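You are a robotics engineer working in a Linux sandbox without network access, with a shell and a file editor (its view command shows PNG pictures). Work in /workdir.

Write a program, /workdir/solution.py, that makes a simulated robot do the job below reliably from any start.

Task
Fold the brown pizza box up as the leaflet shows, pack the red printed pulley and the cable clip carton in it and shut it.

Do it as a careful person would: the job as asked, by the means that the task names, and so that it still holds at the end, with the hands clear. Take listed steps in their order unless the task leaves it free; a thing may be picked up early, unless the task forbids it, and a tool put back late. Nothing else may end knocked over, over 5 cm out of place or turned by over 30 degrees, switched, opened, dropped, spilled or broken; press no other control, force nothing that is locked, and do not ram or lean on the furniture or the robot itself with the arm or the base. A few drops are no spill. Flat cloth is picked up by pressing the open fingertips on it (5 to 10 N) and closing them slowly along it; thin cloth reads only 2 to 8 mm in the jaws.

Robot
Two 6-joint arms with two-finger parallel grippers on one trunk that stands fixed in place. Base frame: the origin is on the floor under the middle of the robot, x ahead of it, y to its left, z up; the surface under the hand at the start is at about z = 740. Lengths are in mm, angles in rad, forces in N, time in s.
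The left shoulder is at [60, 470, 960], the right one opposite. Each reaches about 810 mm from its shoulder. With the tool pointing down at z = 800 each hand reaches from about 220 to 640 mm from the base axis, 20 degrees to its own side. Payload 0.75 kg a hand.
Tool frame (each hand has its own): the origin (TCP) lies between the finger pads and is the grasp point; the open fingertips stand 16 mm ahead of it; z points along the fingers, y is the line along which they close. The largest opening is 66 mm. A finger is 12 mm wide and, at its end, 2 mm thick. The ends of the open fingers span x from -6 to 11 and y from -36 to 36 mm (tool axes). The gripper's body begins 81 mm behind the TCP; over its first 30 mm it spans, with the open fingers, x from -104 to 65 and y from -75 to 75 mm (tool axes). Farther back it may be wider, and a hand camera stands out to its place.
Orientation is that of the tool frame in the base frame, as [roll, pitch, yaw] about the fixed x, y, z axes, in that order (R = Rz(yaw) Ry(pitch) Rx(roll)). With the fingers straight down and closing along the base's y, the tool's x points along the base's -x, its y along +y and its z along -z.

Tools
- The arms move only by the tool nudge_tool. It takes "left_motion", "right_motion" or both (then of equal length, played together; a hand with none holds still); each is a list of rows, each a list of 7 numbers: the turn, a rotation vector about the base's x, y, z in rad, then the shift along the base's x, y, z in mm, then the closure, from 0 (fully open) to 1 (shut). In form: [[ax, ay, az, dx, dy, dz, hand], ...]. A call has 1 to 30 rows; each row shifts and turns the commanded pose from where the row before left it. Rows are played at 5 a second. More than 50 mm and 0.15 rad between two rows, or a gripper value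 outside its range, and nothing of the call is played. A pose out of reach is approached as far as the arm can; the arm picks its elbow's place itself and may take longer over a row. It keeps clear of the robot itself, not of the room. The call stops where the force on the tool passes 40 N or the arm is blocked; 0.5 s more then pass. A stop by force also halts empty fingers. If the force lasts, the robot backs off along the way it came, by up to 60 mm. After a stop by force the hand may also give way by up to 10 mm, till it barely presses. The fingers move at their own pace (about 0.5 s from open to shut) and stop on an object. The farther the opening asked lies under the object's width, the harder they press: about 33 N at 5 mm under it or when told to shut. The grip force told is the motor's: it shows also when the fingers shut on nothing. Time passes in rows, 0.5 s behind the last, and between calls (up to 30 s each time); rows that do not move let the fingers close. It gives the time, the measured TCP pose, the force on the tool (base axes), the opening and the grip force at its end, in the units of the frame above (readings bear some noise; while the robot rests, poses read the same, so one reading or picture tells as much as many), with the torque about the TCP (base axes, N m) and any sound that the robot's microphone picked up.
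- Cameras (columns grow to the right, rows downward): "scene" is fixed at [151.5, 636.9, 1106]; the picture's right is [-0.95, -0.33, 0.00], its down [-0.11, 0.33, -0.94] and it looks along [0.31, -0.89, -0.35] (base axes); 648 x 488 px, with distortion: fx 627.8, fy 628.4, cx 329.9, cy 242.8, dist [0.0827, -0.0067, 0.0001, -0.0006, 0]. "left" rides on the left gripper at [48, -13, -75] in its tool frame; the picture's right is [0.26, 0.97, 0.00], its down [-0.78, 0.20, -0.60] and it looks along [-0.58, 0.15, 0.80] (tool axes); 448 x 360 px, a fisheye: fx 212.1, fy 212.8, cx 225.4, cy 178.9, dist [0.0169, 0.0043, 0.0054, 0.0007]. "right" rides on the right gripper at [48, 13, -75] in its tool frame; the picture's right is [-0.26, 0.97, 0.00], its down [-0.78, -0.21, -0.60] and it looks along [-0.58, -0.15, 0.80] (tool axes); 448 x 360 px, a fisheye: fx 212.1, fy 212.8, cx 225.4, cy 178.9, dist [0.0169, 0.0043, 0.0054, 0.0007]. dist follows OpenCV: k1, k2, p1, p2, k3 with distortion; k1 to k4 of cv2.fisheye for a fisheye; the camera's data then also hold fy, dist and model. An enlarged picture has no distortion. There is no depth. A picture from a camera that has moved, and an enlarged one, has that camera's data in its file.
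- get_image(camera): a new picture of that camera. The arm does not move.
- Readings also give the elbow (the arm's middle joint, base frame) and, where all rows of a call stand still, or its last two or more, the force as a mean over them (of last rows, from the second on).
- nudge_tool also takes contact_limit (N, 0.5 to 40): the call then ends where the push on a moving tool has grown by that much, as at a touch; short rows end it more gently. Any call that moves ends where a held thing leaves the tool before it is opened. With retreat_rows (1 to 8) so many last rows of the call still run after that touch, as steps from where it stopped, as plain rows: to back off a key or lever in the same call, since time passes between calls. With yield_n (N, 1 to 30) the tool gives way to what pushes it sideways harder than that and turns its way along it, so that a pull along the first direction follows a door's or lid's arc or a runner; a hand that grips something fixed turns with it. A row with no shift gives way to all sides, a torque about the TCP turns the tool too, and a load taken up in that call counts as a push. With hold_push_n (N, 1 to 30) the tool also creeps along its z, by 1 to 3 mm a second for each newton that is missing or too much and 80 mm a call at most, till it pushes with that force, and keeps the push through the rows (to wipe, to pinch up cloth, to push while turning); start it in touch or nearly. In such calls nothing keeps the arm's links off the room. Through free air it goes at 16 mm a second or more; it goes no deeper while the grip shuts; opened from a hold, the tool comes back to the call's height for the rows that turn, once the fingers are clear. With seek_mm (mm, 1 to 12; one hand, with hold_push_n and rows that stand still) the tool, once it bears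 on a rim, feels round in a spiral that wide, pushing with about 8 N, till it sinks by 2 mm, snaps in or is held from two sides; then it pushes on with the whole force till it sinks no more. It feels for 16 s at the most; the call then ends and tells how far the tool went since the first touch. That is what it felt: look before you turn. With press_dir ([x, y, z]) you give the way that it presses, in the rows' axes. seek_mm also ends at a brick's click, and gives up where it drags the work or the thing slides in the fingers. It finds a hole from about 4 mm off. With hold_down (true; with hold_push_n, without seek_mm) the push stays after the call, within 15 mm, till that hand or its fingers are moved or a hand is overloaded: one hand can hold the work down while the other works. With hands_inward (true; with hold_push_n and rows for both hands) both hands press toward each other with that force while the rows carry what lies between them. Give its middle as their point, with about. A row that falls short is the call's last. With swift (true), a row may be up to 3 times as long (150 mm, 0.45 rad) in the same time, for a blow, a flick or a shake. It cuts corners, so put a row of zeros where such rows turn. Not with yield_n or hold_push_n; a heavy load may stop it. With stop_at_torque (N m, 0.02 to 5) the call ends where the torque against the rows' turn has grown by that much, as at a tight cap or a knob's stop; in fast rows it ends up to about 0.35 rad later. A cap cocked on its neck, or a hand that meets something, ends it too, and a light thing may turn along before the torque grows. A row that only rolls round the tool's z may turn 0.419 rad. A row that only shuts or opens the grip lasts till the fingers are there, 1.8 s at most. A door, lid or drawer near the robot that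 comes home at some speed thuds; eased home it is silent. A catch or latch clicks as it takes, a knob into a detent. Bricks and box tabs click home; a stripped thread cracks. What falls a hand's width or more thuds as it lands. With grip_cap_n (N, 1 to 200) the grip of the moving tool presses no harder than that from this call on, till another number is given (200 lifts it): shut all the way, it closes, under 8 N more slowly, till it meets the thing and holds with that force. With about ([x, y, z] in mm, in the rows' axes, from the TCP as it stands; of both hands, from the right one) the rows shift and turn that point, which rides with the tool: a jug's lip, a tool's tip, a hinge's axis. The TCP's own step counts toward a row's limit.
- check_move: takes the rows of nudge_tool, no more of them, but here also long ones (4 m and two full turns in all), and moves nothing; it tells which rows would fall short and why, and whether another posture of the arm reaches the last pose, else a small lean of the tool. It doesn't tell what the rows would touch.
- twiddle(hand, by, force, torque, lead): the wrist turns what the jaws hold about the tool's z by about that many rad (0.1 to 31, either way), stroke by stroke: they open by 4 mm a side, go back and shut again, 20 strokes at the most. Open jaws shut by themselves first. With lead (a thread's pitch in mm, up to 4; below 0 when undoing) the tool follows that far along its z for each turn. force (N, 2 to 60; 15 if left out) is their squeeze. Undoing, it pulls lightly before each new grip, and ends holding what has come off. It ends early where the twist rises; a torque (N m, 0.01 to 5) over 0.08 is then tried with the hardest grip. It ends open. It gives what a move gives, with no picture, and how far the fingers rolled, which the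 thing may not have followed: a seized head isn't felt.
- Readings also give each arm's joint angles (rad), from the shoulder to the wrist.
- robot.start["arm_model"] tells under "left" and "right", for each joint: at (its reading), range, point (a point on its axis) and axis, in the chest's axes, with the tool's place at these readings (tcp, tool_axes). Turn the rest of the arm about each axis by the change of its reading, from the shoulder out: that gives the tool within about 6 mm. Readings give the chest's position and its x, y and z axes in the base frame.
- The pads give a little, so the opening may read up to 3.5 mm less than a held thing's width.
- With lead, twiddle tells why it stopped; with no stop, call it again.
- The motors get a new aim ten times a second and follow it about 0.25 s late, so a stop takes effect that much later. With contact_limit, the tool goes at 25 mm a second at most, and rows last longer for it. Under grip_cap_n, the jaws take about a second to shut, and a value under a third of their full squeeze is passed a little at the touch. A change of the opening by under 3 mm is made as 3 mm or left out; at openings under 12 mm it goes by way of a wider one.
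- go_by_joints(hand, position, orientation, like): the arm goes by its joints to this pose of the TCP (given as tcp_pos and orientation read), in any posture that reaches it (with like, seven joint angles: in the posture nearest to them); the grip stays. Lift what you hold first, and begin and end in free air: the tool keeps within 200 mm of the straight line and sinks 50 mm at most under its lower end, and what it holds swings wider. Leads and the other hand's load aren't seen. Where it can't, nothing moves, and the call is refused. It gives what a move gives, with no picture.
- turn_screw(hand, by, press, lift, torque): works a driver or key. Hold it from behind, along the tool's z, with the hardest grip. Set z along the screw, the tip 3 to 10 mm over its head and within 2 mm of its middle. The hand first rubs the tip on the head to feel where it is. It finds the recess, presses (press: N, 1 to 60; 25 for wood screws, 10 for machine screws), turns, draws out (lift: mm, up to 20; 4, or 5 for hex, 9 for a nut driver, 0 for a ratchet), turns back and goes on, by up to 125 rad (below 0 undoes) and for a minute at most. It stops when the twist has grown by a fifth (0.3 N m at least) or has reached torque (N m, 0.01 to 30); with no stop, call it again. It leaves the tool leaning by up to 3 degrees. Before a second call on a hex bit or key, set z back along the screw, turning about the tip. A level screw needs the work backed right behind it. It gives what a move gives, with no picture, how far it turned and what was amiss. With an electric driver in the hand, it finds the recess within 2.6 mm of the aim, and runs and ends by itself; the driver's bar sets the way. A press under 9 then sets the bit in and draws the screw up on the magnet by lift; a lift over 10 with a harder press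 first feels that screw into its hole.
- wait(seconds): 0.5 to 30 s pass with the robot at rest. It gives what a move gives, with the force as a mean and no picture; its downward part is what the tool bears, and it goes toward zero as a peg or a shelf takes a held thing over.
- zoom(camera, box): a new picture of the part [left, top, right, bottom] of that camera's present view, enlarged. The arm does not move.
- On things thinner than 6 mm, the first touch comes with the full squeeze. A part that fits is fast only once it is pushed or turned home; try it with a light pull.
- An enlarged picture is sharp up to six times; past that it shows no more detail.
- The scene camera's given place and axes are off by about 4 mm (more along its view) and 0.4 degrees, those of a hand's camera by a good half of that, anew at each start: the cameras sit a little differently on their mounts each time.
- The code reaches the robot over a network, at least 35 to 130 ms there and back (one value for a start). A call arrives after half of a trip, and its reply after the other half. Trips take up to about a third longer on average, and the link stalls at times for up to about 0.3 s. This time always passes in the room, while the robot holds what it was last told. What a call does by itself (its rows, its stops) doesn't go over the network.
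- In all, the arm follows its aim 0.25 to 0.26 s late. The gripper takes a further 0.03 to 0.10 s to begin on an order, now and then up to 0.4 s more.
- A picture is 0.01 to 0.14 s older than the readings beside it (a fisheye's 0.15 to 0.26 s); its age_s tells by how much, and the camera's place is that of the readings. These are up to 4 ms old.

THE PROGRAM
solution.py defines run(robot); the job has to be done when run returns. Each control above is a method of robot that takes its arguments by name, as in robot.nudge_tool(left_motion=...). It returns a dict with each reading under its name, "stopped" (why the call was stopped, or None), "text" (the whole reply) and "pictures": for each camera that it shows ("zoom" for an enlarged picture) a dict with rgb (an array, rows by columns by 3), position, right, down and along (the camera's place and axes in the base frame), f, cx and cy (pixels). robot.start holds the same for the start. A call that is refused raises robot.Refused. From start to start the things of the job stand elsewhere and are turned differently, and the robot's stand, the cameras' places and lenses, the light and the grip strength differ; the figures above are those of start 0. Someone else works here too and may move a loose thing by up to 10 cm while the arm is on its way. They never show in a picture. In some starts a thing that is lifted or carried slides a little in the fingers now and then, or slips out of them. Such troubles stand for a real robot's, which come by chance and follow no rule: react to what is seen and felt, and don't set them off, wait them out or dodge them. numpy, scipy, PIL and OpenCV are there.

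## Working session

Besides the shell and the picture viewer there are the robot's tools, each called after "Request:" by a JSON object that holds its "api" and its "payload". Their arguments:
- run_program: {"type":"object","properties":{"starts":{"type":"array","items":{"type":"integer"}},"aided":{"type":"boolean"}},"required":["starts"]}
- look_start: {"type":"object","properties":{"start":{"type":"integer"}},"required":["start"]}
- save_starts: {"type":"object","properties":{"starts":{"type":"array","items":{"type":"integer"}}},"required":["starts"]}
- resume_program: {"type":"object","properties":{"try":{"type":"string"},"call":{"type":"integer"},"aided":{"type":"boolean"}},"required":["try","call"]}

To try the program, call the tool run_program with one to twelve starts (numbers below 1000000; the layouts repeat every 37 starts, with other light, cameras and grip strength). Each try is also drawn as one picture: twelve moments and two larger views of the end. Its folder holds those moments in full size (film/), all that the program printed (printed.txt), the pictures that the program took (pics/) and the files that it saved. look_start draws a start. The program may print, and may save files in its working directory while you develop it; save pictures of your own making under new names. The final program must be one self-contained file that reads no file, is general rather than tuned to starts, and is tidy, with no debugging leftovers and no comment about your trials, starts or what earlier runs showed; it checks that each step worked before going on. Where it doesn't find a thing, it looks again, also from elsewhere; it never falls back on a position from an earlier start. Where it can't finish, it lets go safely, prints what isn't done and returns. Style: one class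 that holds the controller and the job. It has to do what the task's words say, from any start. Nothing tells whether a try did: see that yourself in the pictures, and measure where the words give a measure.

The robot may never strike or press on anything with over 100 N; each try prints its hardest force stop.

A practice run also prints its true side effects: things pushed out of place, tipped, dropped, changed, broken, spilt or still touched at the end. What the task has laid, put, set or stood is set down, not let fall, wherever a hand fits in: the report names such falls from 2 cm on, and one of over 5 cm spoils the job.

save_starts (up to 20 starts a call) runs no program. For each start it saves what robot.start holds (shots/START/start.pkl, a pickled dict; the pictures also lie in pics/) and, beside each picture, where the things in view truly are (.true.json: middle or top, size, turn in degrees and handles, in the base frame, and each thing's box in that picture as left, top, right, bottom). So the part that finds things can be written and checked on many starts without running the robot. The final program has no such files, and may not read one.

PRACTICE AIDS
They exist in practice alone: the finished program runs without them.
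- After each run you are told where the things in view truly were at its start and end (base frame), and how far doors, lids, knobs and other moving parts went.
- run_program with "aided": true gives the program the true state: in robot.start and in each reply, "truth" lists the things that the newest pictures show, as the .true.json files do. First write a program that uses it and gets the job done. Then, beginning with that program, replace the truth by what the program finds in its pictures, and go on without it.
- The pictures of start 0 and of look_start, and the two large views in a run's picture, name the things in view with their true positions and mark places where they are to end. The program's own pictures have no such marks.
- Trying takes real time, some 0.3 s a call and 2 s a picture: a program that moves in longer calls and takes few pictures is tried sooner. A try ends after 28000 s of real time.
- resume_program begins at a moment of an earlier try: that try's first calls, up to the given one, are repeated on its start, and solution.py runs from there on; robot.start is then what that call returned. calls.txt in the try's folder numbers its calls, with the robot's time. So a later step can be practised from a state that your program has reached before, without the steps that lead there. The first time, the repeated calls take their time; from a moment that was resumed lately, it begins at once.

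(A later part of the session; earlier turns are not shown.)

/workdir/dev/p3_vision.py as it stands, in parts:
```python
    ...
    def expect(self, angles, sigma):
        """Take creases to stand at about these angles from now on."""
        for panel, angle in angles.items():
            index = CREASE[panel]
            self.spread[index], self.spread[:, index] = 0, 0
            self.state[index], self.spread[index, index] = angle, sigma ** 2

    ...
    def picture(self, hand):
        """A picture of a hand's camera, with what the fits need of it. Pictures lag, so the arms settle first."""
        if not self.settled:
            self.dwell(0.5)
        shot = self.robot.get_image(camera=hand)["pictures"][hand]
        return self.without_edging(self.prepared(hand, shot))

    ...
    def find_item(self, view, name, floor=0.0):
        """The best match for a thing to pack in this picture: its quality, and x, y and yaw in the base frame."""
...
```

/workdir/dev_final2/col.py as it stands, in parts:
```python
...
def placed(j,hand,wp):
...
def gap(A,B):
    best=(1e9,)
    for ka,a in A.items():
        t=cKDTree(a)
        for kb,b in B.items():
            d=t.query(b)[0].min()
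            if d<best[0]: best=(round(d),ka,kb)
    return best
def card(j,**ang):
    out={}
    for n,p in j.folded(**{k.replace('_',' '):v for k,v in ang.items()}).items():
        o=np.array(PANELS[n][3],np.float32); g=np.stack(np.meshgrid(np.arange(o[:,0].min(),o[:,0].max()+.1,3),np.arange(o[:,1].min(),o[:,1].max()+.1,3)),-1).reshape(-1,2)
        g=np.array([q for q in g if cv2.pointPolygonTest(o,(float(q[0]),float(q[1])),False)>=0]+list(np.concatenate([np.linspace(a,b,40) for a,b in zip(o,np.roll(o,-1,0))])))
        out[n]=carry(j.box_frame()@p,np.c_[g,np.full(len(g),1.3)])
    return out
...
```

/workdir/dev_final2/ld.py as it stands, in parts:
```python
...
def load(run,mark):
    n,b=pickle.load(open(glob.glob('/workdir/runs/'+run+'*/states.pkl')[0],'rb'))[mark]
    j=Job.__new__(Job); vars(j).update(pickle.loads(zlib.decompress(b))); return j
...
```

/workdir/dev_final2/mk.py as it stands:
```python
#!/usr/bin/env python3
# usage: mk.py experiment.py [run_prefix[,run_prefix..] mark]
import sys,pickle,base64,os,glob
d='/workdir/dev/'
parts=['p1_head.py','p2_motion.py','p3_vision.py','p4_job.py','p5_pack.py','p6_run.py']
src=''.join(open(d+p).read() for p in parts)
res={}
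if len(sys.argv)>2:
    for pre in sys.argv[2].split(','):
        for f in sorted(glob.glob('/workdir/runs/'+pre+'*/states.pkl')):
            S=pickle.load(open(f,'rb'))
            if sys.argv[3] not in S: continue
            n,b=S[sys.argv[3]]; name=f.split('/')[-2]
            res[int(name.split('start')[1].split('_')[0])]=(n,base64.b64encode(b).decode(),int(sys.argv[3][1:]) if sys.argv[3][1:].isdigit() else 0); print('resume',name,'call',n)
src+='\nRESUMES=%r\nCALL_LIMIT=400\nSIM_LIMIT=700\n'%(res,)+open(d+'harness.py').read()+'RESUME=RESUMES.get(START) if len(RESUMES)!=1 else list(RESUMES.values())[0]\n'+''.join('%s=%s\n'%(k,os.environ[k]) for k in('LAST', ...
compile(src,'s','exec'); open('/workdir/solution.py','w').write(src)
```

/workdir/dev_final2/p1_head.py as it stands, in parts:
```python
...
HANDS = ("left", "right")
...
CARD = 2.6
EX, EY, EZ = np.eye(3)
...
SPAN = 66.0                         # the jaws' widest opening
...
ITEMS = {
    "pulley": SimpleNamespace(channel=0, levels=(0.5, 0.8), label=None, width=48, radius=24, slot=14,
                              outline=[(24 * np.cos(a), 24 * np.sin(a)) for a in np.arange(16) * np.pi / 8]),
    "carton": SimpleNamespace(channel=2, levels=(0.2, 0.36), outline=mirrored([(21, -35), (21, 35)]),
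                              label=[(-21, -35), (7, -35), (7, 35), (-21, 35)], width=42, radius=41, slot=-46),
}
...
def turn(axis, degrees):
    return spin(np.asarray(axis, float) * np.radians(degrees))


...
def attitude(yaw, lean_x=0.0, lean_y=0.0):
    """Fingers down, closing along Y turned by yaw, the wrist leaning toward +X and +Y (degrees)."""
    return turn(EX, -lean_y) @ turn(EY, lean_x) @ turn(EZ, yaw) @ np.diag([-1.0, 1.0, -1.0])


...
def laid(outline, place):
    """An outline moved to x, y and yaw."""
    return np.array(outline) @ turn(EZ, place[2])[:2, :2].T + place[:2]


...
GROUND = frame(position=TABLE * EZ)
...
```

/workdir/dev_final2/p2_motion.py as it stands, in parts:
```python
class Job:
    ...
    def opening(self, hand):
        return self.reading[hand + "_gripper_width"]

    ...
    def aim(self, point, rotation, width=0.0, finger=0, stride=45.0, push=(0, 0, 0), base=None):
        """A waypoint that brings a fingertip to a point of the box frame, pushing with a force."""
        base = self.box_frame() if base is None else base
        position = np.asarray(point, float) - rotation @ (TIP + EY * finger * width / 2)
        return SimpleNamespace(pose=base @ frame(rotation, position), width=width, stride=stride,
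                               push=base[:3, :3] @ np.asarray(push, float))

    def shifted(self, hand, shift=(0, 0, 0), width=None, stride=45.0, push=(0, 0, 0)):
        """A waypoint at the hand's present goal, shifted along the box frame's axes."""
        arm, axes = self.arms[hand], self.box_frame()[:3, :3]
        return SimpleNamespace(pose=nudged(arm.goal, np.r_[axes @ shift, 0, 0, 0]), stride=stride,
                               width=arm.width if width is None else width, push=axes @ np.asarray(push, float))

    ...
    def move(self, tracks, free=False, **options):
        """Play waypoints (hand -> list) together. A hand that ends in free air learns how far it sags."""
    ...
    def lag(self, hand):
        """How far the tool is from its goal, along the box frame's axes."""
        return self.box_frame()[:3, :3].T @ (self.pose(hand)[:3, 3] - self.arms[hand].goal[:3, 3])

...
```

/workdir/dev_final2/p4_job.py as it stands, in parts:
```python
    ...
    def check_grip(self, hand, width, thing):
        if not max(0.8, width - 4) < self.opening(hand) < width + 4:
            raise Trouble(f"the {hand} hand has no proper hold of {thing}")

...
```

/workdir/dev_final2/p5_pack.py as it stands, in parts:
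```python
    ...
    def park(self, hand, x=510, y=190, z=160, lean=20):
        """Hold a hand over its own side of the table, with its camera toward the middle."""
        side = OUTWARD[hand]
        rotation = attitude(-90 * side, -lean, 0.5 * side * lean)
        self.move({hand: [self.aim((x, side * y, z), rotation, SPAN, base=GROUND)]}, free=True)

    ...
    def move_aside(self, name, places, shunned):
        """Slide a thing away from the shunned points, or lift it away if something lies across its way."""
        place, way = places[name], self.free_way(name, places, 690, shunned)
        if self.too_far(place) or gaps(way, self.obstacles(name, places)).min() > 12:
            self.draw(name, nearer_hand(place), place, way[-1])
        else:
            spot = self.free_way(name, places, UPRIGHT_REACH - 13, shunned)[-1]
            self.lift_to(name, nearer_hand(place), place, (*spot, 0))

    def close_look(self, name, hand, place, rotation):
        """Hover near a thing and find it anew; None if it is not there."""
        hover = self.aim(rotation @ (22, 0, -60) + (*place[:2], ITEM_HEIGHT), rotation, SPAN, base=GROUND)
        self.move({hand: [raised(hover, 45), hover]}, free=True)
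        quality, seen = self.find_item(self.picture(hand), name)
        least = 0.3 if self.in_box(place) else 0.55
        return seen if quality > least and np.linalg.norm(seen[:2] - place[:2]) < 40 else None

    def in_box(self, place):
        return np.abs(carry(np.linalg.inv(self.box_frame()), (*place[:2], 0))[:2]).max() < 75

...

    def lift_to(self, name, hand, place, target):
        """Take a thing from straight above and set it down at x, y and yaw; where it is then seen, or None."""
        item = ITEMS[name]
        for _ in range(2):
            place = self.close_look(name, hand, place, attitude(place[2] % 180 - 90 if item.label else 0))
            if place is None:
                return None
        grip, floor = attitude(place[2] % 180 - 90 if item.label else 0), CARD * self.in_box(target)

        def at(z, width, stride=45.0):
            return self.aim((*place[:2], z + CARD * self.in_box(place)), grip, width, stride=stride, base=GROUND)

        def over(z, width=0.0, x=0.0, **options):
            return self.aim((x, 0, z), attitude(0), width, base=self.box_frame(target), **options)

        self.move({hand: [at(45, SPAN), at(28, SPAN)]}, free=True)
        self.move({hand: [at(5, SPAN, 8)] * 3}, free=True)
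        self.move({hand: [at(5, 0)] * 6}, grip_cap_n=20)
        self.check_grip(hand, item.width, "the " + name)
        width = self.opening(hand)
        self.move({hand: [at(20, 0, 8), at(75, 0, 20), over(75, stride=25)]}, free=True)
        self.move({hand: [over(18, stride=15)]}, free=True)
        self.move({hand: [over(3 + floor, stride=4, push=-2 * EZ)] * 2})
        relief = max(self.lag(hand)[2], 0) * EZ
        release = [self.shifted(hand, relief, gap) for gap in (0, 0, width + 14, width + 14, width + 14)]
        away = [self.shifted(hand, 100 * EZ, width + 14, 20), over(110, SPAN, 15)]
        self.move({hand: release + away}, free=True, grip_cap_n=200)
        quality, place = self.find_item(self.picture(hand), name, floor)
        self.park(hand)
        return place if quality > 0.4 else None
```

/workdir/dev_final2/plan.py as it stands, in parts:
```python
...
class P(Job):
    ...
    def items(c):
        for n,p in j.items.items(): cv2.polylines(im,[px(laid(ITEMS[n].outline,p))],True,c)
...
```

```bash
cd /workdir; for r in runs/07[569]_*; do echo $(basename $r) $(grep "item carton" $r/log.txt | tail -1 | sed 's/.*(\[/[/') $(grep "item pulley" $r/log.txt | tail -1 | sed 's/.*(\[/[/') $(awk '/== step 13/,/== step 14/' $r/log.txt | grep -o "box\[[^]]*\] -*[0-9]*" | tail -1); done; cat dev/p2_motion.py; cat dev/dry.py; grep -n "slot" dev_0*/p1_head.py dev/old/*.py 2>/dev/null | cut -c1-200 | head -20
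```

```text
075_start45 [298.0, 1.0, 751.0], -177.0, 0) [361.0, 2.0, 751.0], -78.0, 0) box[380 78 741] 1
075_start46 [295.0, 1.0, 751.0], 2.0, 0) [354.0, 4.0, 760.0], 10.0, 22) box[374 68 741] 1
075_start47 [292.0, 0.0, 751.0], 0.0, 0) [357.0, 4.0, 751.0], 167.0, 0) box[376 71 741] -1
075_start48 [297.0, 4.0, 751.0], -179.0, 0) [361.0, 5.0, 751.0], -46.0, 0) box[382 75 741] -1
075_start49 [291.0, 0.0, 751.0], -179.0, 0) [353.0, 2.0, 751.0], 98.0, 0) box[378 75 741] 1
075_start50 [292.0, -2.0, 751.0], 3.0, 0) [352.0, -2.0, 759.0], -114.0, 21) box[367 72 741] 1
075_start51 [291.0, 0.0, 751.0], -177.0, 0) [352.0, 3.0, 751.0], -109.0, 0) box[379 71 741] 0
075_start52 [294.0, 3.0, 751.0], 2.0, 0) [356.0, 3.0, 751.0], 1.0, 0) box[377 74 741] 0
075_start53 [295.0, 1.0, 751.0], -180.0, 0) [356.0, 4.0, 751.0], 15.0, 0) box[383 71 741] 0
075_start54 [293.0, -2.0, 751.0], 1.0, 0) [353.0, -2.0, 751.0], 80.0, 0) box[387 73 741] 0
075_start55 [299.0, 1.0, 751.0], 179.0, 0) [364.0, 6.0, 751.0], -166.0, 0) box[390 68 741] -1
075_start56 [302.0, 7.0, 751.0], -179.0, 0) [364.0, 7.0, 751.0], -170.0, 0) box[383 78 741] 0
076_start46 [289.0, -3.0, 751.0], 2.0, 0) [350.0, -1.0, 751.0], 13.0, 0) box[371 71 741] 0
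076_start51 [296.0, 2.0, 751.0], -179.0, 0) [358.0, -1.0, 751.0], -107.0, 0) box[382 73 741] 0
076_start74 [295.0, 4.0, 751.0], 2.0, 0) [358.0, 5.0, 751.0], 83.0, 0) box[381 76 741] 1
076_start75 [301.0, 0.0, 751.0], -179.0, 0) [363.0, 0.0, 751.0], -171.0, 0) box[386 66 741] -1
076_start76 [301.0, 1.0, 751.0], -180.0, 0) [364.0, 5.0, 751.0], 170.0, 0) box[385 75 741] 1
076_start77 [298.0, 3.0, 760.0], 2.0, 14) [355.0, 5.0, 751.0], 150.0, 0) box[381 72 741] 0
076_start78 [295.0, 3.0, 751.0], 2.0, 0) [357.0, 2.0, 751.0], -32.0, 0) box[383 67 741] -1
076_start79 [296.0, 4.0, 761.0], 3.0, 16) [347.0, 7.0, 751.0], -80.0, 0) box[371 72 741] -1
076_start80 [301.0, 0.0, 751.0], -178.0, 0) [366.0, -1.0, 751.0], 83.0, 0) box[374 76 741] -1
076_start81 [305.0, 0.0, 751.0], 0.0, 0) [367.0, 0.0, 751.0], -152.0, 0) box[386 73 741] 1
076_start82 [299.0, -2.0, 751.0], -178.0, 0) [357.0, 4.0, 751.0], -78.0, 0) box[383 73 741] 1
076_start89 [295.0, -2.0, 751.0], 1.0, 0) [358.0, -2.0, 751.0], -1.0, 0) box[382 72 741] 0
079_start103 [295.0, 6.0, 751.0], 4.0, 0) [360.0, 9.0, 751.0], -149.0, 0) box[345 3 741] -86
079_start118 [305.0, 0.0, 760.0], 1.0, 15) [362.0, 2.0, 751.0], -149.0, 0) box[349 -1 741] -90
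079_start29 [297.0, -4.0, 751.0], 2.0, 0) [359.0, 2.0, 751.0], -150.0, 0) box[347 -5 741] -87
079_start58 [294.0, -1.0, 751.0], -179.0, 0) [355.0, 0.0, 751.0], -88.0, 0) box[341 2 741] -89
079_start60 [294.0, 1.0, 751.0], 3.0, 0) [352.0, 10.0, 751.0], 136.0, 0) box[337 5 741] -88
079_start66 [295.0, 0.0, 751.0], 4.0, 0) [359.0, 2.0, 751.0], -150.0, 0) box[344 -2 741] -87
079_start92 [300.0, 5.0, 751.0], 179.0, 0) [363.0, 3.0, 751.0], -167.0, 0) box[348 5 741] -92
079_start93 [301.0, 4.0, 751.0], -178.0, 0) [362.0, 5.0, 751.0], -171.0, 0) box[347 -1 741] -90

class Job:
    """The control of both arms, the estimate of the box, and the steps of the job."""

    def __init__(self, robot):
        self.robot = robot
        self.reading = robot.start
        self.arms = {hand: self.make_arm(hand) for hand in HANDS}
        self.start_estimate()
        self.bearing, self.clicks, self.room, self.doubts = np.zeros(3), 0, None, []
        self.locked = self.settled = False
        for hand, arm in self.arms.items():
            arm.goal = self.pose(hand)

    # ------------------------------------------------------------------ the arms

    def make_arm(self, hand):
        model, chest = self.reading["arm_model"][hand], np.array(self.reading["chest position"])
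        axes = np.array(model["axis"])[JOINTS]
        home = np.array(model["at"])[JOINTS]
        tool = Rotation.from_matrix(np.array(model["tool_axes"]).T).as_matrix()
        limits = np.array(model["range"])[JOINTS]
        limits[WRIST, 0] = LEAST_BEND
        return SimpleNamespace(
            home=home, limits=limits, points=np.array(model["point"])[JOINTS] + chest,
            axes=axes / np.linalg.norm(axes, axis=1)[:, None], tool=frame(tool, np.array(model["tcp"]) + chest),
            joints=home, command=self.read_pose(hand), goal=None, heading=np.zeros(6), bias=np.zeros(6),
            push=np.zeros(3), width=SPAN)

    def read_pose(self, hand):
        rotation = Rotation.from_euler("xyz", self.reading[hand + "_orientation"]).as_matrix()
        return frame(rotation, self.reading[hand + "_tcp_pos"])

    def read_joints(self, hand):
        return np.array(self.reading[hand + "_joint angles"])[JOINTS]

    def force(self, hand):
        return np.array(self.reading[hand + "_force"])

    def opening(self, hand):
        return self.reading[hand + "_gripper_width"]

    def forward(self, hand, joints):
        """The tool's pose and Jacobian at these joint angles."""
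        arm, pose, axes, points = self.arms[hand], np.eye(4), [], []
        for axis, point, angle in zip(arm.axes, arm.points, joints - arm.home):
            axes.append(pose[:3, :3] @ axis)
            points.append(carry(pose, point))
            rotation = spin(axis * angle)
            pose = pose @ frame(rotation, point - rotation @ point)
        pose, axes = pose @ arm.tool, np.array(axes)
        return pose, np.vstack([np.cross(axes, pose[:3, 3] - points).T, axes.T])

    def inverse(self, hand, pose, joints):
        """Joint angles for a pose, sought from the given ones; their Jacobian; what is missing in mm."""
        scale = np.array([1, 1, 1, 200, 200, 200.0])
        for _ in range(30):
            now, jacobian = self.forward(hand, joints)
            error = twist_between(now, pose) * scale
            if np.abs(error).max() < 0.02:
                break
            weighted = jacobian * scale[:, None]
            step = np.linalg.solve(weighted.T @ weighted + 9 * np.eye(6), weighted.T @ error)
            joints = joints + step * min(1, 0.3 / np.abs(step).max())
        return joints, jacobian, np.abs(error).max()

    def to_shoulder(self, hand, place):
        """The level way from a place in the base frame to a hand's shoulder."""
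        return self.arms[hand].points[0][:2] - np.asarray(place)[..., :2]

    def pose(self, hand):
        """Where the tool truly is, by its reading and the offsets found for its joints."""
        jacobian = self.forward(hand, self.read_joints(hand))[1]
        return nudged(self.read_pose(hand), jacobian @ self.joint_offsets(hand))

    def tip(self, hand, finger=0):
        """A fingertip (finger -1 or 1), or the point between both, in the box frame."""
        point = TIP + EY * finger * self.opening(hand) / 2
        return carry(np.linalg.inv(self.box_frame()) @ self.pose(hand), point)

    def aim(self, point, rotation, width=0.0, finger=0, stride=45.0, push=(0, 0, 0), base=None):
        """A waypoint that brings a fingertip to a point of the box frame, pushing with a force."""
        base = self.box_frame() if base is None else base
        position = np.asarray(point, float) - rotation @ (TIP + EY * finger * width / 2)
        return SimpleNamespace(pose=base @ frame(rotation, position), width=width, stride=stride,
                               push=base[:3, :3] @ np.asarray(push, float))

    def shifted(self, hand, shift=(0, 0, 0), width=None, stride=45.0, push=(0, 0, 0)):
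        """A waypoint at the hand's present goal, shifted along the box frame's axes."""
        arm, axes = self.arms[hand], self.box_frame()[:3, :3]
        return SimpleNamespace(pose=nudged(arm.goal, np.r_[axes @ shift, 0, 0, 0]), stride=stride,
                               width=arm.width if width is None else width, push=axes @ np.asarray(push, float))

    def rows_for(self, hand, waypoints):
        """The rows that take a hand through the waypoints, each with the arm's state after it."""
        arm, rows = SimpleNamespace(**vars(self.arms[hand])), []
        for point in waypoints:
            start, start_push, way = arm.goal, arm.push, twist_between(arm.goal, point.pose)
            count = int(max(1, np.ceil(np.linalg.norm(way[:3]) / point.stride - 0.01),
                            np.ceil(np.linalg.norm(way[3:]) / 0.13)))
            for share in np.arange(1, count + 1) / count:
                pose = nudged(start, way * share)
                joints, jacobian, missing = self.inverse(hand, pose, arm.joints)
                if missing > 3 or (joints < arm.limits[:, 0]).any() or (joints > arm.limits[:, 1]).any():
                    raise OutOfReach(f"the {hand} hand can't reach {pose[:3, 3].round()}")
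                arm.heading = np.clip(arm.heading + (joints - arm.joints) / 0.0015, -1, 1)
                arm.joints, arm.goal, arm.push = joints, pose, start_push + (point.push - start_push) * share
                lead = arm.bias + DEAD_BAND * arm.heading - self.joint_offsets(hand)
                lead = lead + jacobian[:3].T @ arm.push / STIFFNESS
                command = self.forward(hand, joints + lead)[0] @ np.linalg.inv(self.forward(hand, joints)[0]) @ pose
                step = twist_between(arm.command, command)
                parts = int(max(1, np.ceil(np.linalg.norm(step[:3]) / 49.5), np.ceil(np.linalg.norm(step[3:]) / 0.148)))
                for _ in range(parts):
                    arm.command, arm.width = nudged(arm.command, step / parts), point.width
                    row = [*(step[3:] / parts), *(step[:3] / parts), 1 - point.width / SPAN]
                    rows.append(([float(value) for value in row], dict(vars(arm))))
        return rows

    def move(self, tracks, free=False, **options):
        """Play waypoints (hand -> list) together. A hand that ends in free air learns how far it sags."""
        plans = {hand: self.rows_for(hand, waypoints) for hand, waypoints in tracks.items()}
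        count = max(map(len, plans.values()))
        for plan in plans.values():
            plan += [([0.0] * 6 + plan[-1][0][6:], plan[-1][1])] * (count - len(plan))
        for first in range(0, count, 30):
            motion = {hand + "_motion": [row for row, _ in plan[first:first + 30]] for hand, plan in plans.items()}
            try:
                self.reading, self.settled = self.robot.nudge_tool(**motion, **options), False
            except self.robot.Refused as refusal:
                raise Trouble(f"a move was refused: {refusal}") from refusal
            for hand, plan in plans.items():
                vars(self.arms[hand]).update(plan[:first + 30][-1][1])
            self.clicks += self.reading["text"].count("click")
            if self.reading["stopped"]:
                for hand in HANDS:
                    self.start_afresh(hand)
                raise (Slip if "left the tool" in self.reading["stopped"] else Trouble)(self.reading["stopped"])
            shortfall = max(map(float, re.findall(r"short by ([\d.]+) mm", self.reading["text"])), default=0)
            if shortfall > 5 + max(np.linalg.norm(self.arms[hand].push) for hand in tracks):
                raise Trouble("a hand fell short of its way")
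        for hand in tracks if free else ():
            if np.linalg.norm(self.force(hand)) < 12:
                self.learn_sag(hand)

    def dwell(self, seconds):
        if seconds:
            self.reading, self.settled = self.robot.wait(seconds=seconds), True

    def press_on(self, tracks):
        """Move to single waypoints even if card slides out from between the fingers, which ends a call."""
        for _ in range(3):
            with suppress(Slip):
                return self.move(tracks)
        return self.move(tracks)

    def start_afresh(self, hand):
        """After a stop the robot's command is the measured pose."""
        arm = self.arms[hand]
        arm.command, arm.goal, arm.joints = self.read_pose(hand), self.pose(hand), self.read_joints(hand)
        arm.heading, arm.push = np.zeros(6), np.zeros(3)

    def learn_sag(self, hand):
        """Lead the joints by what the hand has missed its goal by."""
        arm = self.arms[hand]
        jacobian = self.forward(hand, arm.joints)[1] * np.array([1, 1, 1, 200, 200, 200.0])[:, None]
        error = twist_between(self.pose(hand), arm.goal) * [1, 1, 1, 200, 200, 200]
        change = np.linalg.solve(jacobian.T @ jacobian + 900 * np.eye(6), jacobian.T @ error)
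        arm.bias = np.clip(arm.bias + 0.7 * change, -0.04, 0.04)

    def lag(self, hand):
        """How far the tool is from its goal, along the box frame's axes."""
        return self.box_frame()[:3, :3].T @ (self.pose(hand)[:3, 3] - self.arms[hand].goal[:3, 3])

    def touch_down(self, hand, height, push, finger=0):
        """Lower a fingertip onto a surface at about this height of the box frame and keep pushing on it."""
        arm, before, feel = self.arms[hand], self.force(hand)[2], (0, 0, -4)
        slope = np.abs(arm.goal[2, 0]) * 8.5
        gap = self.tip(hand, finger)[2] - self.lag(hand)[2] - height - slope - 1
        self.move({hand: [self.shifted(hand, (0, 0, -gap), stride=12), self.shifted(hand, (0, 0, -gap), push=feel)]})
        for _ in range(8):
            if self.force(hand)[2] - before > 5:
                arm.goal, arm.joints, arm.heading = self.pose(hand), self.read_joints(hand), np.zeros(6)
                self.move({hand: [self.shifted(hand, push=-push * EZ)] * 4})
                return self.tip(hand, finger)[2]
            self.move({hand: [self.shifted(hand, (0, 0, -2), push=feel)]})
        raise Trouble(f"the {hand} hand finds nothing to bear on")
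#!/usr/bin/env python3
# dry run with ideal arms and stubbed senses: exceptions, reach, joint limits, hand-to-hand gaps
import sys
from col import *
GAP='g' in sys.argv[1:]
import hashlib
H=hashlib.md5()
class Mock:
    class Refused(Exception): pass
    def __init__(s): s.start=pickle.load(open('/workdir/shots/2/start.pkl','rb')); s.n=0; s.t=0; s.notes={}
    def reply(s):
        r=dict(s.j.reading); r.update(stopped=None,text='click' if s.cap==8 else ''); return r
    def wait(s,seconds): assert .5<=seconds<=30; H.update(str(float(seconds)).encode()); s.n+=1; s.t+=seconds; return s.reply()
    cap=200
    def nudge_tool(s,left_motion=None,right_motion=None,grip_cap_n=None):
        s.n+=1; s.cap=grip_cap_n or s.cap; r=s.reply(); rows={'left':left_motion,'right':right_motion}; N=len(left_motion or right_motion); s.t+=.2*N+.6
        assert 1<=N<=30
        H.update(repr([None if v is None else (np.round(v,4)+0.).tolist() for v in rows.values()]+[grip_cap_n]).encode())
        for i in range(N):
            for h in HANDS:
                if not rows[h]: continue
                row=np.array(rows[h][i]); assert np.linalg.norm(row[:3])<=.15 and np.linalg.norm(row[3:6])<=50 and 0<=row[6]<=1,row
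                s.cmd[h]=nudged(s.cmd[h],np.r_[row[3:6],row[:3]]); s.w[h]=66*(1-row[6])
                s.q[h],_,miss=s.j.inverse(h,s.cmd[h],s.q[h]); lim=s.j.arms[h].limits
                m=min((s.q[h]-lim[:,0]).min(),(lim[:,1]-s.q[h]).min())
                if miss>1 or m<.04: s.note(h+' limit',m if miss<1 else -miss,s.q[h].round(2))
                reach=np.linalg.norm(carry(s.cmd[h],(0,0,-200))-(60,470*OUTWARD[h],960))
                if reach>592: s.note(h+' reach',-round(reach),'')
            if GAP and (i%2 or i==N-1):
                P={h:{k:carry(s.cmd[h],v[::3]) for k,v in hand_parts(h,s.w[h]).items()} for h in HANDS}
                if np.linalg.norm(s.cmd['left'][:3,3]-s.cmd['right'][:3,3])<330:
                    g=gap(P['left'],P['right'])
                    if g[0]<22: s.note('gap',g[0],g[1:])
        for h in HANDS:
            r[h+'_tcp_pos']=s.cmd[h][:3,3].copy(); r[h+'_orientation']=Rotation.from_matrix(s.cmd[h][:3,:3]).as_euler('xyz')
            q=np.zeros(7); q[JOINTS]=s.q[h]; r[h+'_joint angles']=q; r[h+'_gripper_width']=max(s.w[h],s.held[h]); r[h+'_force']=np.array([0,0,s.fz[h]])
        return r
    def note(s,k,v,x):
        import traceback
        where='/'.join(f.name for f in traceback.extract_stack() if f.filename=='<string>' and f.name not in('move','attempt'))
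        k=(where,k)
        if k not in s.notes or v<s.notes[k][0]: s.notes[k]=(v,x)
class Dry(Job):
    def learn_sag(j,h): pass
    def picture(j,h): j.robot.n+=1; return SimpleNamespace(hand=h)
    def look(j,h,reach=12): return j.picture(h)
    def judge(j,views,guesses,yaws=()): j.expect(guesses[0],1); return 0
    def read_crease(j,v,p,lo,hi): return j.angle(p)
    def measure_room(j,v): return j.given
    def check_grip(j,h,w,t): j.robot.held[h]=w if 'wall' in t and h=='right' else 0; j.reading[h+'_gripper_width']=w
    def lag(j,h): return np.zeros(3)
    def touch_down(j,h,height,push,finger=0):
        j.move({h:[j.shifted(h,(0,0,height+3-j.tip(h,finger)[2]))]}); j.move({h:[j.shifted(h,push=-push*EZ)]}); return height+3
    def hold(j,h,point,rot):
        j.move({h:[j.aim((*point,z),rot) for z in(75,6)]}); j.bearing=-24*EZ; j.move({h:[j.shifted(h,push=j.bearing)]}); j.robot.held[h]=0
    def find_item(j,v,name,floor=0.,yaws=()):
        if floor: return 1,np.r_[j.state[:2],0]
        j.k=getattr(j,'k',0)+1
        return (0.1 if 'S' in sys.argv and j.k<11 else 1),j.items[name].copy()
    def draw(j,name,h,place,target):
        j.items[name]=Job.draw(j,name,h,place,target); return j.items[name]
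    def lift_to(j,name,h,place,target):
        r=Job.lift_to(j,name,h,place,target); j.items[name]=np.array(target,float); return r
    def make_room(j):
        if abs(j.items['pulley'][0]-395)>1: Job.make_room(j)
    def bend(j,panel,*a): Job.bend(j,panel,*a)
CASES=[((387,10,13),(200,206,-472),((587,59,10),(596,-76,0))),((439,204,-7),(230,406,-272),((635,-68,69),(644,136,0))),((337,-21,-7),(200,256,-422),((531,-121,119),(610,10,0))),((424,-28,40),(230,206,-472),((660,-200,156),(646,230,0))),((387,10,13),(200,206,-472),((640,10,10),(632,-2,0))),((387,10,13),(200,206,-472),((300,40,50),(395,-50,0)))]
CASES=[((408,-165,-37),(200,206,-472),((448,89,170),(526,84,0))),((454,0,0),(200,256,-422),((640,100,20),(270,60,0))),((454,100,0),(200,256,-422),((270,-160,20),(640,60,0))),((400,-190,-20),(200,206,-472),((420,110,60),(330,100,0)))]+CASES
for box,room,items in CASES[-1:] if "S" in sys.argv else CASES[:2] if GAP else CASES:
    R=Mock(); j=Dry(R); R.j=j; R.cmd={h:j.read_pose(h) for h in HANDS}; R.q={h:j.read_joints(h) for h in HANDS}; R.w={h:66 for h in HANDS}; R.held={h:0 for h in HANDS}; R.fz={h:9 for h in HANDS}
    j.state[:3]=box; j.given=SimpleNamespace(near=room[0],left=room[1],right=room[2]); j.items=dict(carton=np.array(items[0],float),pulley=np.array(items[1],float))
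    for what,*step in j.steps():
        if not j.attempt(what,*step): print('FAILED',what); break
        if 'lock' in what: R.held['right']=0; j.reading['right_gripper_width']=30
    print(box,'calls',R.n,'time %.0f'%R.t,H.hexdigest()[:8])
    for k,v in R.notes.items(): print('   ',*k,np.round(v[0],2),v[1])
dev_062/p1_head.py:66:                              plain=[(-21, -35), (7, -35), (7, 35), (-21, 35)], width=42, slot=-46),
dev_062/p1_head.py:67:    "pulley": SimpleNamespace(channel=0, levels=(0.5, 0.8), plain=None, width=48, slot=14,
dev_063/p1_head.py:67:                              plain=[(-21, -35), (7, -35), (7, 35), (-21, 35)], width=42, slot=-46),
dev_063/p1_head.py:68:    "pulley": SimpleNamespace(channel=0, levels=(0.5, 0.8), plain=None, width=48, slot=14,
dev_075/p1_head.py:67:                              plain=[(-21, -35), (7, -35), (7, 35), (-21, 35)], width=42, slot=-46),
dev_075/p1_head.py:68:    "pulley": SimpleNamespace(channel=0, levels=(0.5, 0.8), plain=None, width=48, slot=14,
dev_076/p1_head.py:67:    "pulley": SimpleNamespace(channel=0, levels=(0.5, 0.8), plain=None, width=48, slot=14,
dev_076/p1_head.py:70:                              plain=[(-21, -35), (7, -35), (7, 35), (-21, 35)], width=42, slot=-46),
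dev/old/p1_head.py:62:                              plain=[(-21, -35), (7, -35), (7, 35), (-21, 35)], width=42, slot=-32),
dev/old/p1_head.py:63:    "pulley": SimpleNamespace(channel=0, levels=(0.55, 0.85), plain=None, width=48, slot=38,
dev/old/p5_pack.py:66:        self.move({hand: [at(20, 0, 8), at(75, 0, 20), self.aim((0, item.slot, 75), inside, stride=25)]}, free=True)
dev/old/p5_pack.py:67:        self.move({hand: [self.aim((0, item.slot, 18), inside, stride=15)]}, free=True)
dev/old/p5_pack.py:68:        self.move({hand: [self.aim((0, item.slot, 3 + CARD), inside, stride=4, push=-2 * EZ)] * 2})
```

```bash
cd /workdir/dev; python3 - <<'E'
s=open('p5_pack.py').read()
old=s[s.index("    def lift_to("):]
new='''    def lift_to(self, name, hand, place, target):
        """Take a thing from straight above and set it down at x, y and yaw; where it is then seen, or None."""
        def grip():
            return attitude(place[2] % 180 - 90 if item.label else 0)

        def at(z, width, stride=45.0):
            return self.aim((*place[:2], z + CARD * self.in_box(place)), grip(), width, stride=stride, base=GROUND)

        def over(z, width=0.0, **options):
            swing = (target[2] - place[2] + 90) % 180 - 90 if item.label else 0
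            return self.aim((*target[:2], z), turn(EZ, swing) @ grip(), width, base=GROUND, **options)

        item, floor = ITEMS[name], CARD * self.in_box(target)
        for _ in range(2):
            place = self.close_look(name, hand, place, grip())
            if place is None:
                return None
        self.move({hand: [at(45, SPAN), at(28, SPAN)]}, free=True)
        self.move({hand: [at(5, SPAN, 8)] * 3}, free=True)
        self.move({hand: [at(5, 0)] * 6}, grip_cap_n=20)
        self.check_grip(hand, item.width, "the " + name)
        width = self.opening(hand)
        self.move({hand: [at(20, 0, 8), at(75, 0, 20), over(75, stride=25)]}, free=True)
        self.move({hand: [over(18, stride=15)]}, free=True)
        self.move({hand: [over(3 + floor, stride=4, push=-2 * EZ)] * 2})
        relief = max(self.lag(hand)[2], 0) * EZ
        release = [self.shifted(hand, relief, gap) for gap in (0, 0, width + 14, width + 14, width + 14)]
        away = [self.shifted(hand, 100 * EZ, width + 14, 20), over(110, SPAN, stride=15)]
        self.move({hand: release + away}, free=True, grip_cap_n=200)
        quality, seen = self.find_item(self.picture(hand), name, floor)
        self.park(hand)
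        return seen if quality > 0.4 else None
'''
print(old[-900:])
s=s.replace(old,new).replace("place, (*spot, 0))","place, (*spot, place[2]))")
open('p5_pack.py','w').write(s)
s=open('p1_head.py').read()
s=s.replace("slot=14,","slot=16,").replace("slot=-46)","slot=-44)")
open('p1_head.py','w').write(s)
E
grep -n "def attitude" -A8 p1_head.py; cat col.py | head -40
```

```text
PAN)]}, free=True)
        self.move({hand: [at(5, SPAN, 8)] * 3}, free=True)
        self.move({hand: [at(5, 0)] * 6}, grip_cap_n=20)
        self.check_grip(hand, item.width, "the " + name)
        width = self.opening(hand)
        self.move({hand: [at(20, 0, 8), at(75, 0, 20), over(75, stride=25)]}, free=True)
        self.move({hand: [over(18, stride=15)]}, free=True)
        self.move({hand: [over(3 + floor, stride=4, push=-2 * EZ)] * 2})
        relief = max(self.lag(hand)[2], 0) * EZ
        release = [self.shifted(hand, relief, gap) for gap in (0, 0, width + 14, width + 14, width + 14)]
        away = [self.shifted(hand, 100 * EZ, width + 14, 20), over(110, SPAN, 15)]
        self.move({hand: release + away}, free=True, grip_cap_n=200)
        quality, place = self.find_item(self.picture(hand), name, floor)
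        self.park(hand)
        return place if quality > 0.4 else None

140:def attitude(yaw, lean_x=0.0, lean_y=0.0):
141-    """Fingers down, closing along Y turned by yaw, the wrist leaning toward +X and +Y (degrees)."""
142-    return turn(EX, -lean_y) @ turn(EY, lean_x) @ turn(EZ, yaw) @ np.diag([-1.0, 1.0, -1.0])
143-
144-
145-def project(lens, points):
146-    """Pixels of points given in the axes of a fisheye camera."""
147-    radius = np.hypot(points[..., 0], points[..., 1]) + 1e-9
148-    angle = np.arctan2(radius, points[..., 2])
from ld import *
from scipy.spatial import cKDTree
def boxpts(lo,hi,s=6):
    g=np.stack(np.meshgrid(*[np.linspace(a,b,max(2,int((b-a)/s)+1)) for a,b in zip(lo,hi)],indexing='ij'),-1).reshape(-1,3)
    return g[((g==lo)|(g==hi)).any(1)]
def hand_parts(hand,w):
    f=[]
    for s in(-1,1):
        for b in np.arange(0,94,2.):
            x0=-1-.385*min(b,68); x1=9+.21*min(b,52)+(.6*(min(b,66)-52) if b>52 else 0); y0=w/2+.083*min(b,50); y1=w/2+1.2+.46*min(b,50)
            for x in np.linspace(x0,x1,5): f+=[(x,s*y0,16-b),(x,s*y1,16-b)]
            for x in (x0,x1): f+=[(x,s*(y0+y1)/2,16-b)]
    cy=-13 if hand=='left' else 13
    body=[(36*np.cos(a),36*np.sin(a),z) for a in np.arange(0,6.28,.2) for z in np.arange(-235,-100,6.)]
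    return dict(finger=np.array(f),rail=boxpts((-32,-75,-102),(30,75,-77)),cam=boxpts((34,cy-14,-95),(65,cy+14,-66)),bracket=boxpts((-110,-25,-152),(-30,25,-103)),body=np.array(body))
def placed(j,hand,wp):
    q,J,miss=j.inverse(hand,wp.pose,wp.__dict__.get('q',seed(j,hand,wp.pose)))
    parts={k:carry(wp.pose,v) for k,v in hand_parts(hand,wp.width).items()}
    arm=j.arms[hand]; pose=np.eye(4); pts=[]
    for axis,point,a in zip(arm.axes,arm.points,q-arm.home):
        pts.append(carry(pose,point)); R=spin(axis*a); pose=pose@frame(R,point-R@point)
    e,wr=pts[2],carry(wp.pose,(0,0,-200)); d=unit(wr-e); u=unit(np.cross(d,EZ)); v=np.cross(d,u)
    parts['forearm']=np.array([e+(wr-e)*t+38*(u*np.cos(a)+v*np.sin(a)) for t in np.linspace(0,1,40) for a in np.arange(0,6.28,.3)])
    return parts,q,miss
def seed(j,hand,pose):
    arm=j.arms[hand]; q=arm.home.copy(); start=j.forward(hand,q)[0]; way=twist_between(start,pose)
    for s in np.linspace(.1,1,10): q=j.inverse(hand,nudged(start,way*s),q)[0]
    return q
def gap(A,B):
    best=(1e9,)
    for ka,a in A.items():
        t=cKDTree(a)
        for kb,b in B.items():
            d=t.query(b)[0].min()
            if d<best[0]: best=(round(d),ka,kb)
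    return best
def card(j,**ang):
    out={}
    for n,p in j.folded(**{k.replace('_',' '):v for k,v in ang.items()}).items():
        o=np.array(PANELS[n][3],np.float32); g=np.stack(np.meshgrid(np.arange(o[:,0].min(),o[:,0].max()+.1,3),np.arange(o[:,1].min(),o[:,1].max()+.1,3)),-1).reshape(-1,2)
```

```bash
cd /workdir/dev; python3 dry.py 2>&1 | cut -c1-200; cat > t34.py <<'E'
from col import *
j=load('079_start118','s13')
print(j.state[:3],j.arms['left'].limits.T,j.arms['right'].limits.T)
for back,lid in ((40,16),(46,13),(52,20)):
  j.expect({'back':back,'lid':lid,'flap':60,'near wing':104,'far wing':100,'near back ear':100,'far back ear':100},1)
  C=card(j)
  for hand in HANDS:
    for yaw in (-95,-85,0,85,95):
        g=[]
        for z,w in ((110,66),(75,42),(40,42),(5.6,56),(40,56)):
            wp=j.aim((*laid((0,-44),j.state),z),attitude(yaw),w,base=GROUND)
            P,q,miss=placed(j,hand,wp); lim=j.arms[hand].limits
            g.append(gap(P,{k:v for k,v in C.items() if k!='floor'})+(round(min((q-lim[:,0]).min(),(lim[:,1]-q).min()),2),))
        print(back,hand,yaw,sorted(g)[:2],min(x[-1] for x in g))
E
sed -n 40,50p col.py; python3 t34.py
```

```text
(408, -165, -37) calls 354 time 561 c5bfa877
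(454, 0, 0) calls 361 time 566 498d35c6
(454, 100, 0) calls 338 time 545 03283346
(400, -190, -20) calls 354 time 559 2b8970f6
(387, 10, 13) calls 334 time 531 c98f888d
(439, 204, -7) calls 334 time 535 8f79a4fa
(337, -21, -7) calls 334 time 528 1f978c30
(424, -28, 40) calls 334 time 535 263478f0
(387, 10, 13) calls 334 time 534 711196e4
(387, 10, 13) calls 327 time 518 6d83f4c6
        o=np.array(PANELS[n][3],np.float32); g=np.stack(np.meshgrid(np.arange(o[:,0].min(),o[:,0].max()+.1,3),np.arange(o[:,1].min(),o[:,1].max()+.1,3)),-1).reshape(-1,2)
        g=np.array([q for q in g if cv2.pointPolygonTest(o,(float(q[0]),float(q[1])),False)>=0]+list(np.concatenate([np.linspace(a,b,40) for a,b in zip(o,np.roll(o,-1,0))])))
        out[n]=carry(j.box_frame()@p,np.c_[g,np.full(len(g),1.3)])
    return out
def fresh(x=395,y=40,th=0):
    class R: start=pickle.load(open('/workdir/shots/2/start.pkl','rb'))
    j=Job(R); j.state[:3]=x,y,th; return j
def report(j,L=None,R=None,tag='',**ang):
    P={};s=tag
    for h,wp in(('left',L),('right',R)):
        if wp is None: continue
[343.74   1.83 -89.27] [[-3.05 -1.82  0.03 -3.05  0.1  -3.05]
 [ 3.05  1.22  3.11  3.05  2.2   3.05]] [[-3.05 -1.82  0.03 -3.05  0.1  -3.05]
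 [ 3.05  1.22  3.11  3.05  2.2   3.05]]
40 left -95 [(10, 'finger', 'near back ear', np.float64(0.35)), (17, 'finger', 'near back ear', np.float64(0.41))] 0.35
40 left -85 [(5, 'finger', 'far back ear', np.float64(0.35)), (18, 'finger', 'far back ear', np.float64(0.41))] 0.35
40 left 0 [(17, 'finger', 'far back ear', np.float64(0.36)), (24, 'finger', 'far back ear', np.float64(0.42))] 0.36
40 left 85 [(5, 'finger', 'near back ear', np.float64(0.37)), (17, 'finger', 'near back ear', np.float64(0.43))] 0.37
40 left 95 [(10, 'finger', 'near back ear', np.float64(0.3)), (18, 'finger', 'far back ear', np.float64(0.3))] 0.3
40 right -95 [(10, 'finger', 'near back ear', np.float64(0.3)), (17, 'finger', 'near back ear', np.float64(0.3))] 0.3
40 right -85 [(5, 'finger', 'far back ear', np.float64(0.37)), (18, 'finger', 'far back ear', np.float64(0.43))] 0.37
40 right 0 [(17, 'finger', 'far back ear', np.float64(0.35)), (24, 'finger', 'far back ear', np.float64(0.41))] 0.35
40 right 85 [(5, 'finger', 'near back ear', np.float64(0.34)), (17, 'finger', 'near back ear', np.float64(0.4))] 0.34
40 right 95 [(10, 'finger', 'near back ear', np.float64(0.34)), (18, 'finger', 'far back ear', np.float64(0.4))] 0.34
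46 left -95 [(10, 'finger', 'near back ear', np.float64(0.35)), (17, 'finger', 'near back ear', np.float64(0.41))] 0.35
46 left -85 [(5, 'finger', 'far back ear', np.float64(0.35)), (18, 'finger', 'far back ear', np.float64(0.41))] 0.35
46 left 0 [(17, 'finger', 'far back ear', np.float64(0.36)), (24, 'finger', 'far back ear', np.float64(0.42))] 0.36
46 left 85 [(5, 'finger', 'near back ear', np.float64(0.37)), (17, 'finger', 'near back ear', np.float64(0.43))] 0.37
46 left 95 [(10, 'finger', 'near back ear', np.float64(0.3)), (18, 'finger', 'far back ear', np.float64(0.3))] 0.3
46 right -95 [(10, 'finger', 'near back ear', np.float64(0.3)), (17, 'finger', 'near back ear', np.float64(0.3))] 0.3
46 right -85 [(5, 'finger', 'far back ear', np.float64(0.37)), (18, 'finger', 'far back ear', np.float64(0.43))] 0.37
46 right 0 [(17, 'finger', 'far back ear', np.float64(0.35)), (24, 'finger', 'far back ear', np.float64(0.41))] 0.35
46 right 85 [(5, 'finger', 'near back ear', np.float64(0.34)), (17, 'finger', 'near back ear', np.float64(0.4))] 0.34
46 right 95 [(10, 'finger', 'near back ear', np.float64(0.34)), (18, 'finger', 'far back ear', np.float64(0.4))] 0.34
52 left -95 [(10, 'finger', 'near back ear', np.float64(0.35)), (17, 'finger', 'near back ear', np.float64(0.41))] 0.35
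52 left -85 [(5, 'finger', 'far back ear', np.float64(0.35)), (18, 'finger', 'far back ear', np.float64(0.41))] 0.35
52 left 0 [(17, 'finger', 'far back ear', np.float64(0.36)), (24, 'finger', 'far back ear', np.float64(0.42))] 0.36
52 left 85 [(5, 'finger', 'near back ear', np.float64(0.37)), (17, 'finger', 'near back ear', np.float64(0.43))] 0.37
52 left 95 [(10, 'finger', 'near back ear', np.float64(0.3)), (18, 'finger', 'far back ear', np.float64(0.3))] 0.3
52 right -95 [(10, 'finger', 'near back ear', np.float64(0.3)), (17, 'finger', 'near back ear', np.float64(0.3))] 0.3
52 right -85 [(5, 'finger', 'far back ear', np.float64(0.37)), (18, 'finger', 'far back ear', np.float64(0.43))] 0.37
52 right 0 [(17, 'finger', 'far back ear', np.float64(0.35)), (24, 'finger', 'far back ear', np.float64(0.41))] 0.35
52 right 85 [(5, 'finger', 'near back ear', np.float64(0.34)), (17, 'finger', 'near back ear', np.float64(0.4))] 0.34
52 right 95 [(10, 'finger', 'near back ear', np.float64(0.34)), (18, 'finger', 'far back ear', np.float64(0.4))] 0.34
```

```bash
cd /workdir/dev; sed -i 's/slot=-44)/slot=-42)/' p1_head.py; ./mk.py full.py 079_start103 s13
```

```text
resume 079_start103 call 444
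```

Request:
{"api": "resume_program", "payload": {"try": "079_start103", "call": 444, "aided": true}}

```text
start 103: the program ran to its end; ended at 815 s after 73 calls; force stops 0; side effects: none; picture: runs/080_start103/film.png
truly, at the start (base frame, mm): brown pizza box middle [408.0, -165.0, 741.0], turned 143.0 degrees; red printed pulley middle [526.0, 84.0, 748.0], turned -151.0 degrees; brown pizza box inside top [407.0, -167.0, 743.0], turned 143.0 degrees; cable clip carton middle [448.0, 89.0, 748.0], turned 80.0 degrees; brown pizza box back wall middle [341.0, -254.0, 741.0], turned to -0.0 degrees (shut 90.0, open 0.0); brown pizza box right side middle [323.0, -102.0, 741.0], turned to 0.0 degrees (shut 90.0, open 0.0); brown pizza box right back ear middle [257.0, -190.0, 741.0], turned to 0.0 degrees (shut 90.0, open 0.0); brown pizza box left side middle [493.0, -229.0, 741.0], turned to 0.0 degrees (shut 90.0, open 0.0); brown pizza box left back ear middle [426.0, -317.0, 741.0], turned to 0.0 degrees (shut 90.0, open 0.0); brown pizza box front wall middle [475.0, -76.0, 741.0], turned to -0.0 degrees (shut 90.0, open 0.0); brown pizza box wall top middle [491.0, -54.0, 741.0], turned to -0.0 degrees (shut 90.0, open 0.0); brown pizza box lid middle [277.0, -339.0, 741.0], turned to 0.0 degrees (shut 90.0, open 0.0); brown pizza box right front ear middle [391.0, -12.0, 741.0], turned to -0.0 degrees (shut 90.0, open 0.0); brown pizza box left front ear middle [560.0, -139.0, 741.0], turned to -0.0 degrees (shut 90.0, open 0.0); brown pizza box right lid wing middle [199.0, -284.0, 741.0], turned to 0.0 degrees (shut 90.0, open 0.0); brown pizza box inner wall middle [508.0, -32.0, 741.0], turned to 0.0 degrees (shut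 90.0, open 0.0)
truly, at the end (base frame, mm): brown pizza box inside top [382.0, 74.0, 743.0], turned -179.0 degrees; brown pizza box wall top middle [380.0, 159.0, 791.0], turned to 83.1 degrees (shut 90.0, open 0.0); brown pizza box back wall middle [383.0, -12.0, 766.0], turned to 87.5 degrees (shut 90.0, open 0.0); brown pizza box front wall middle [380.0, 162.0, 766.0], turned to 89.4 degrees (shut 90.0, open 0.0); brown pizza box lid flap middle [380.0, 151.0, 771.0], turned to 87.3 degrees (shut 90.0, open 0.0); brown pizza box inner wall middle [380.0, 155.0, 767.0], turned to 96.0 degrees (shut 90.0, open 0.0); red scrap tray middle [455.0, 295.0, 754.0], turned -90.0 degrees; brown pizza box lid middle [382.0, 68.0, 791.0], turned to 92.3 degrees (shut 90.0, open 0.0); black thumb nut middle [440.0, 438.0, 804.0], turned -90.0 degrees; brown pizza box right lid wing middle [309.0, 71.0, 772.0], turned to 101.8 degrees (shut 90.0, open 0.0); brown pizza box left side middle [463.0, 77.0, 766.0], turned to 89.2 degrees (shut 90.0, open 0.0); brown pizza box right side middle [300.0, 74.0, 766.0], turned to 89.2 degrees (shut 90.0, open 0.0); big white gear middle [440.0, 500.0, 808.0], turned -90.0 degrees; green bearing cover middle [440.0, 500.0, 791.0], turned -90.0 degrees; leaflet middle [762.0, -98.0, 873.0], turned -90.0 degrees; white carrying handle middle [275.0, -545.0, 790.0], turned 0.0 degrees
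truly, parts that move: brown pizza box back wall turns from 90 (shut) to 0 (open) degrees: -0 at the start, -0.9 to 90.5 on the way, 87.5 at the end; brown pizza box right side turns from 90 (shut) to 0 (open) degrees: 0 at the start, 0 to 140.1 on the way, 89.2 at the end; brown pizza box right back ear turns from 90 (shut) to 0 (open) degrees: 0 at the start, -11.6 to 144.5 on the way, 89.5 at the end; brown pizza box left side turns from 90 (shut) to 0 (open) degrees: 0 at the start, 0 to 137 on the way, 89.2 at the end; brown pizza box left back ear turns from 90 (shut) to 0 (open) degrees: 0 at the start, -5.1 to 165.7 on the way, 90.5 at the end; brown pizza box front wall turns from 90 (shut) to 0 (open) degrees: -0 at the start, -2.7 to 90.5 on the way, 89.4 at the end; brown pizza box wall top turns from 90 (shut) to 0 (open) degrees: -0 at the start, -0.3 to 97.2 on the way, 83.1 at the end; brown pizza box lid turns from 90 (shut) to 0 (open) degrees: 0 at the start, -1.3 to 92.3 on the way, 92.3 at the end
```

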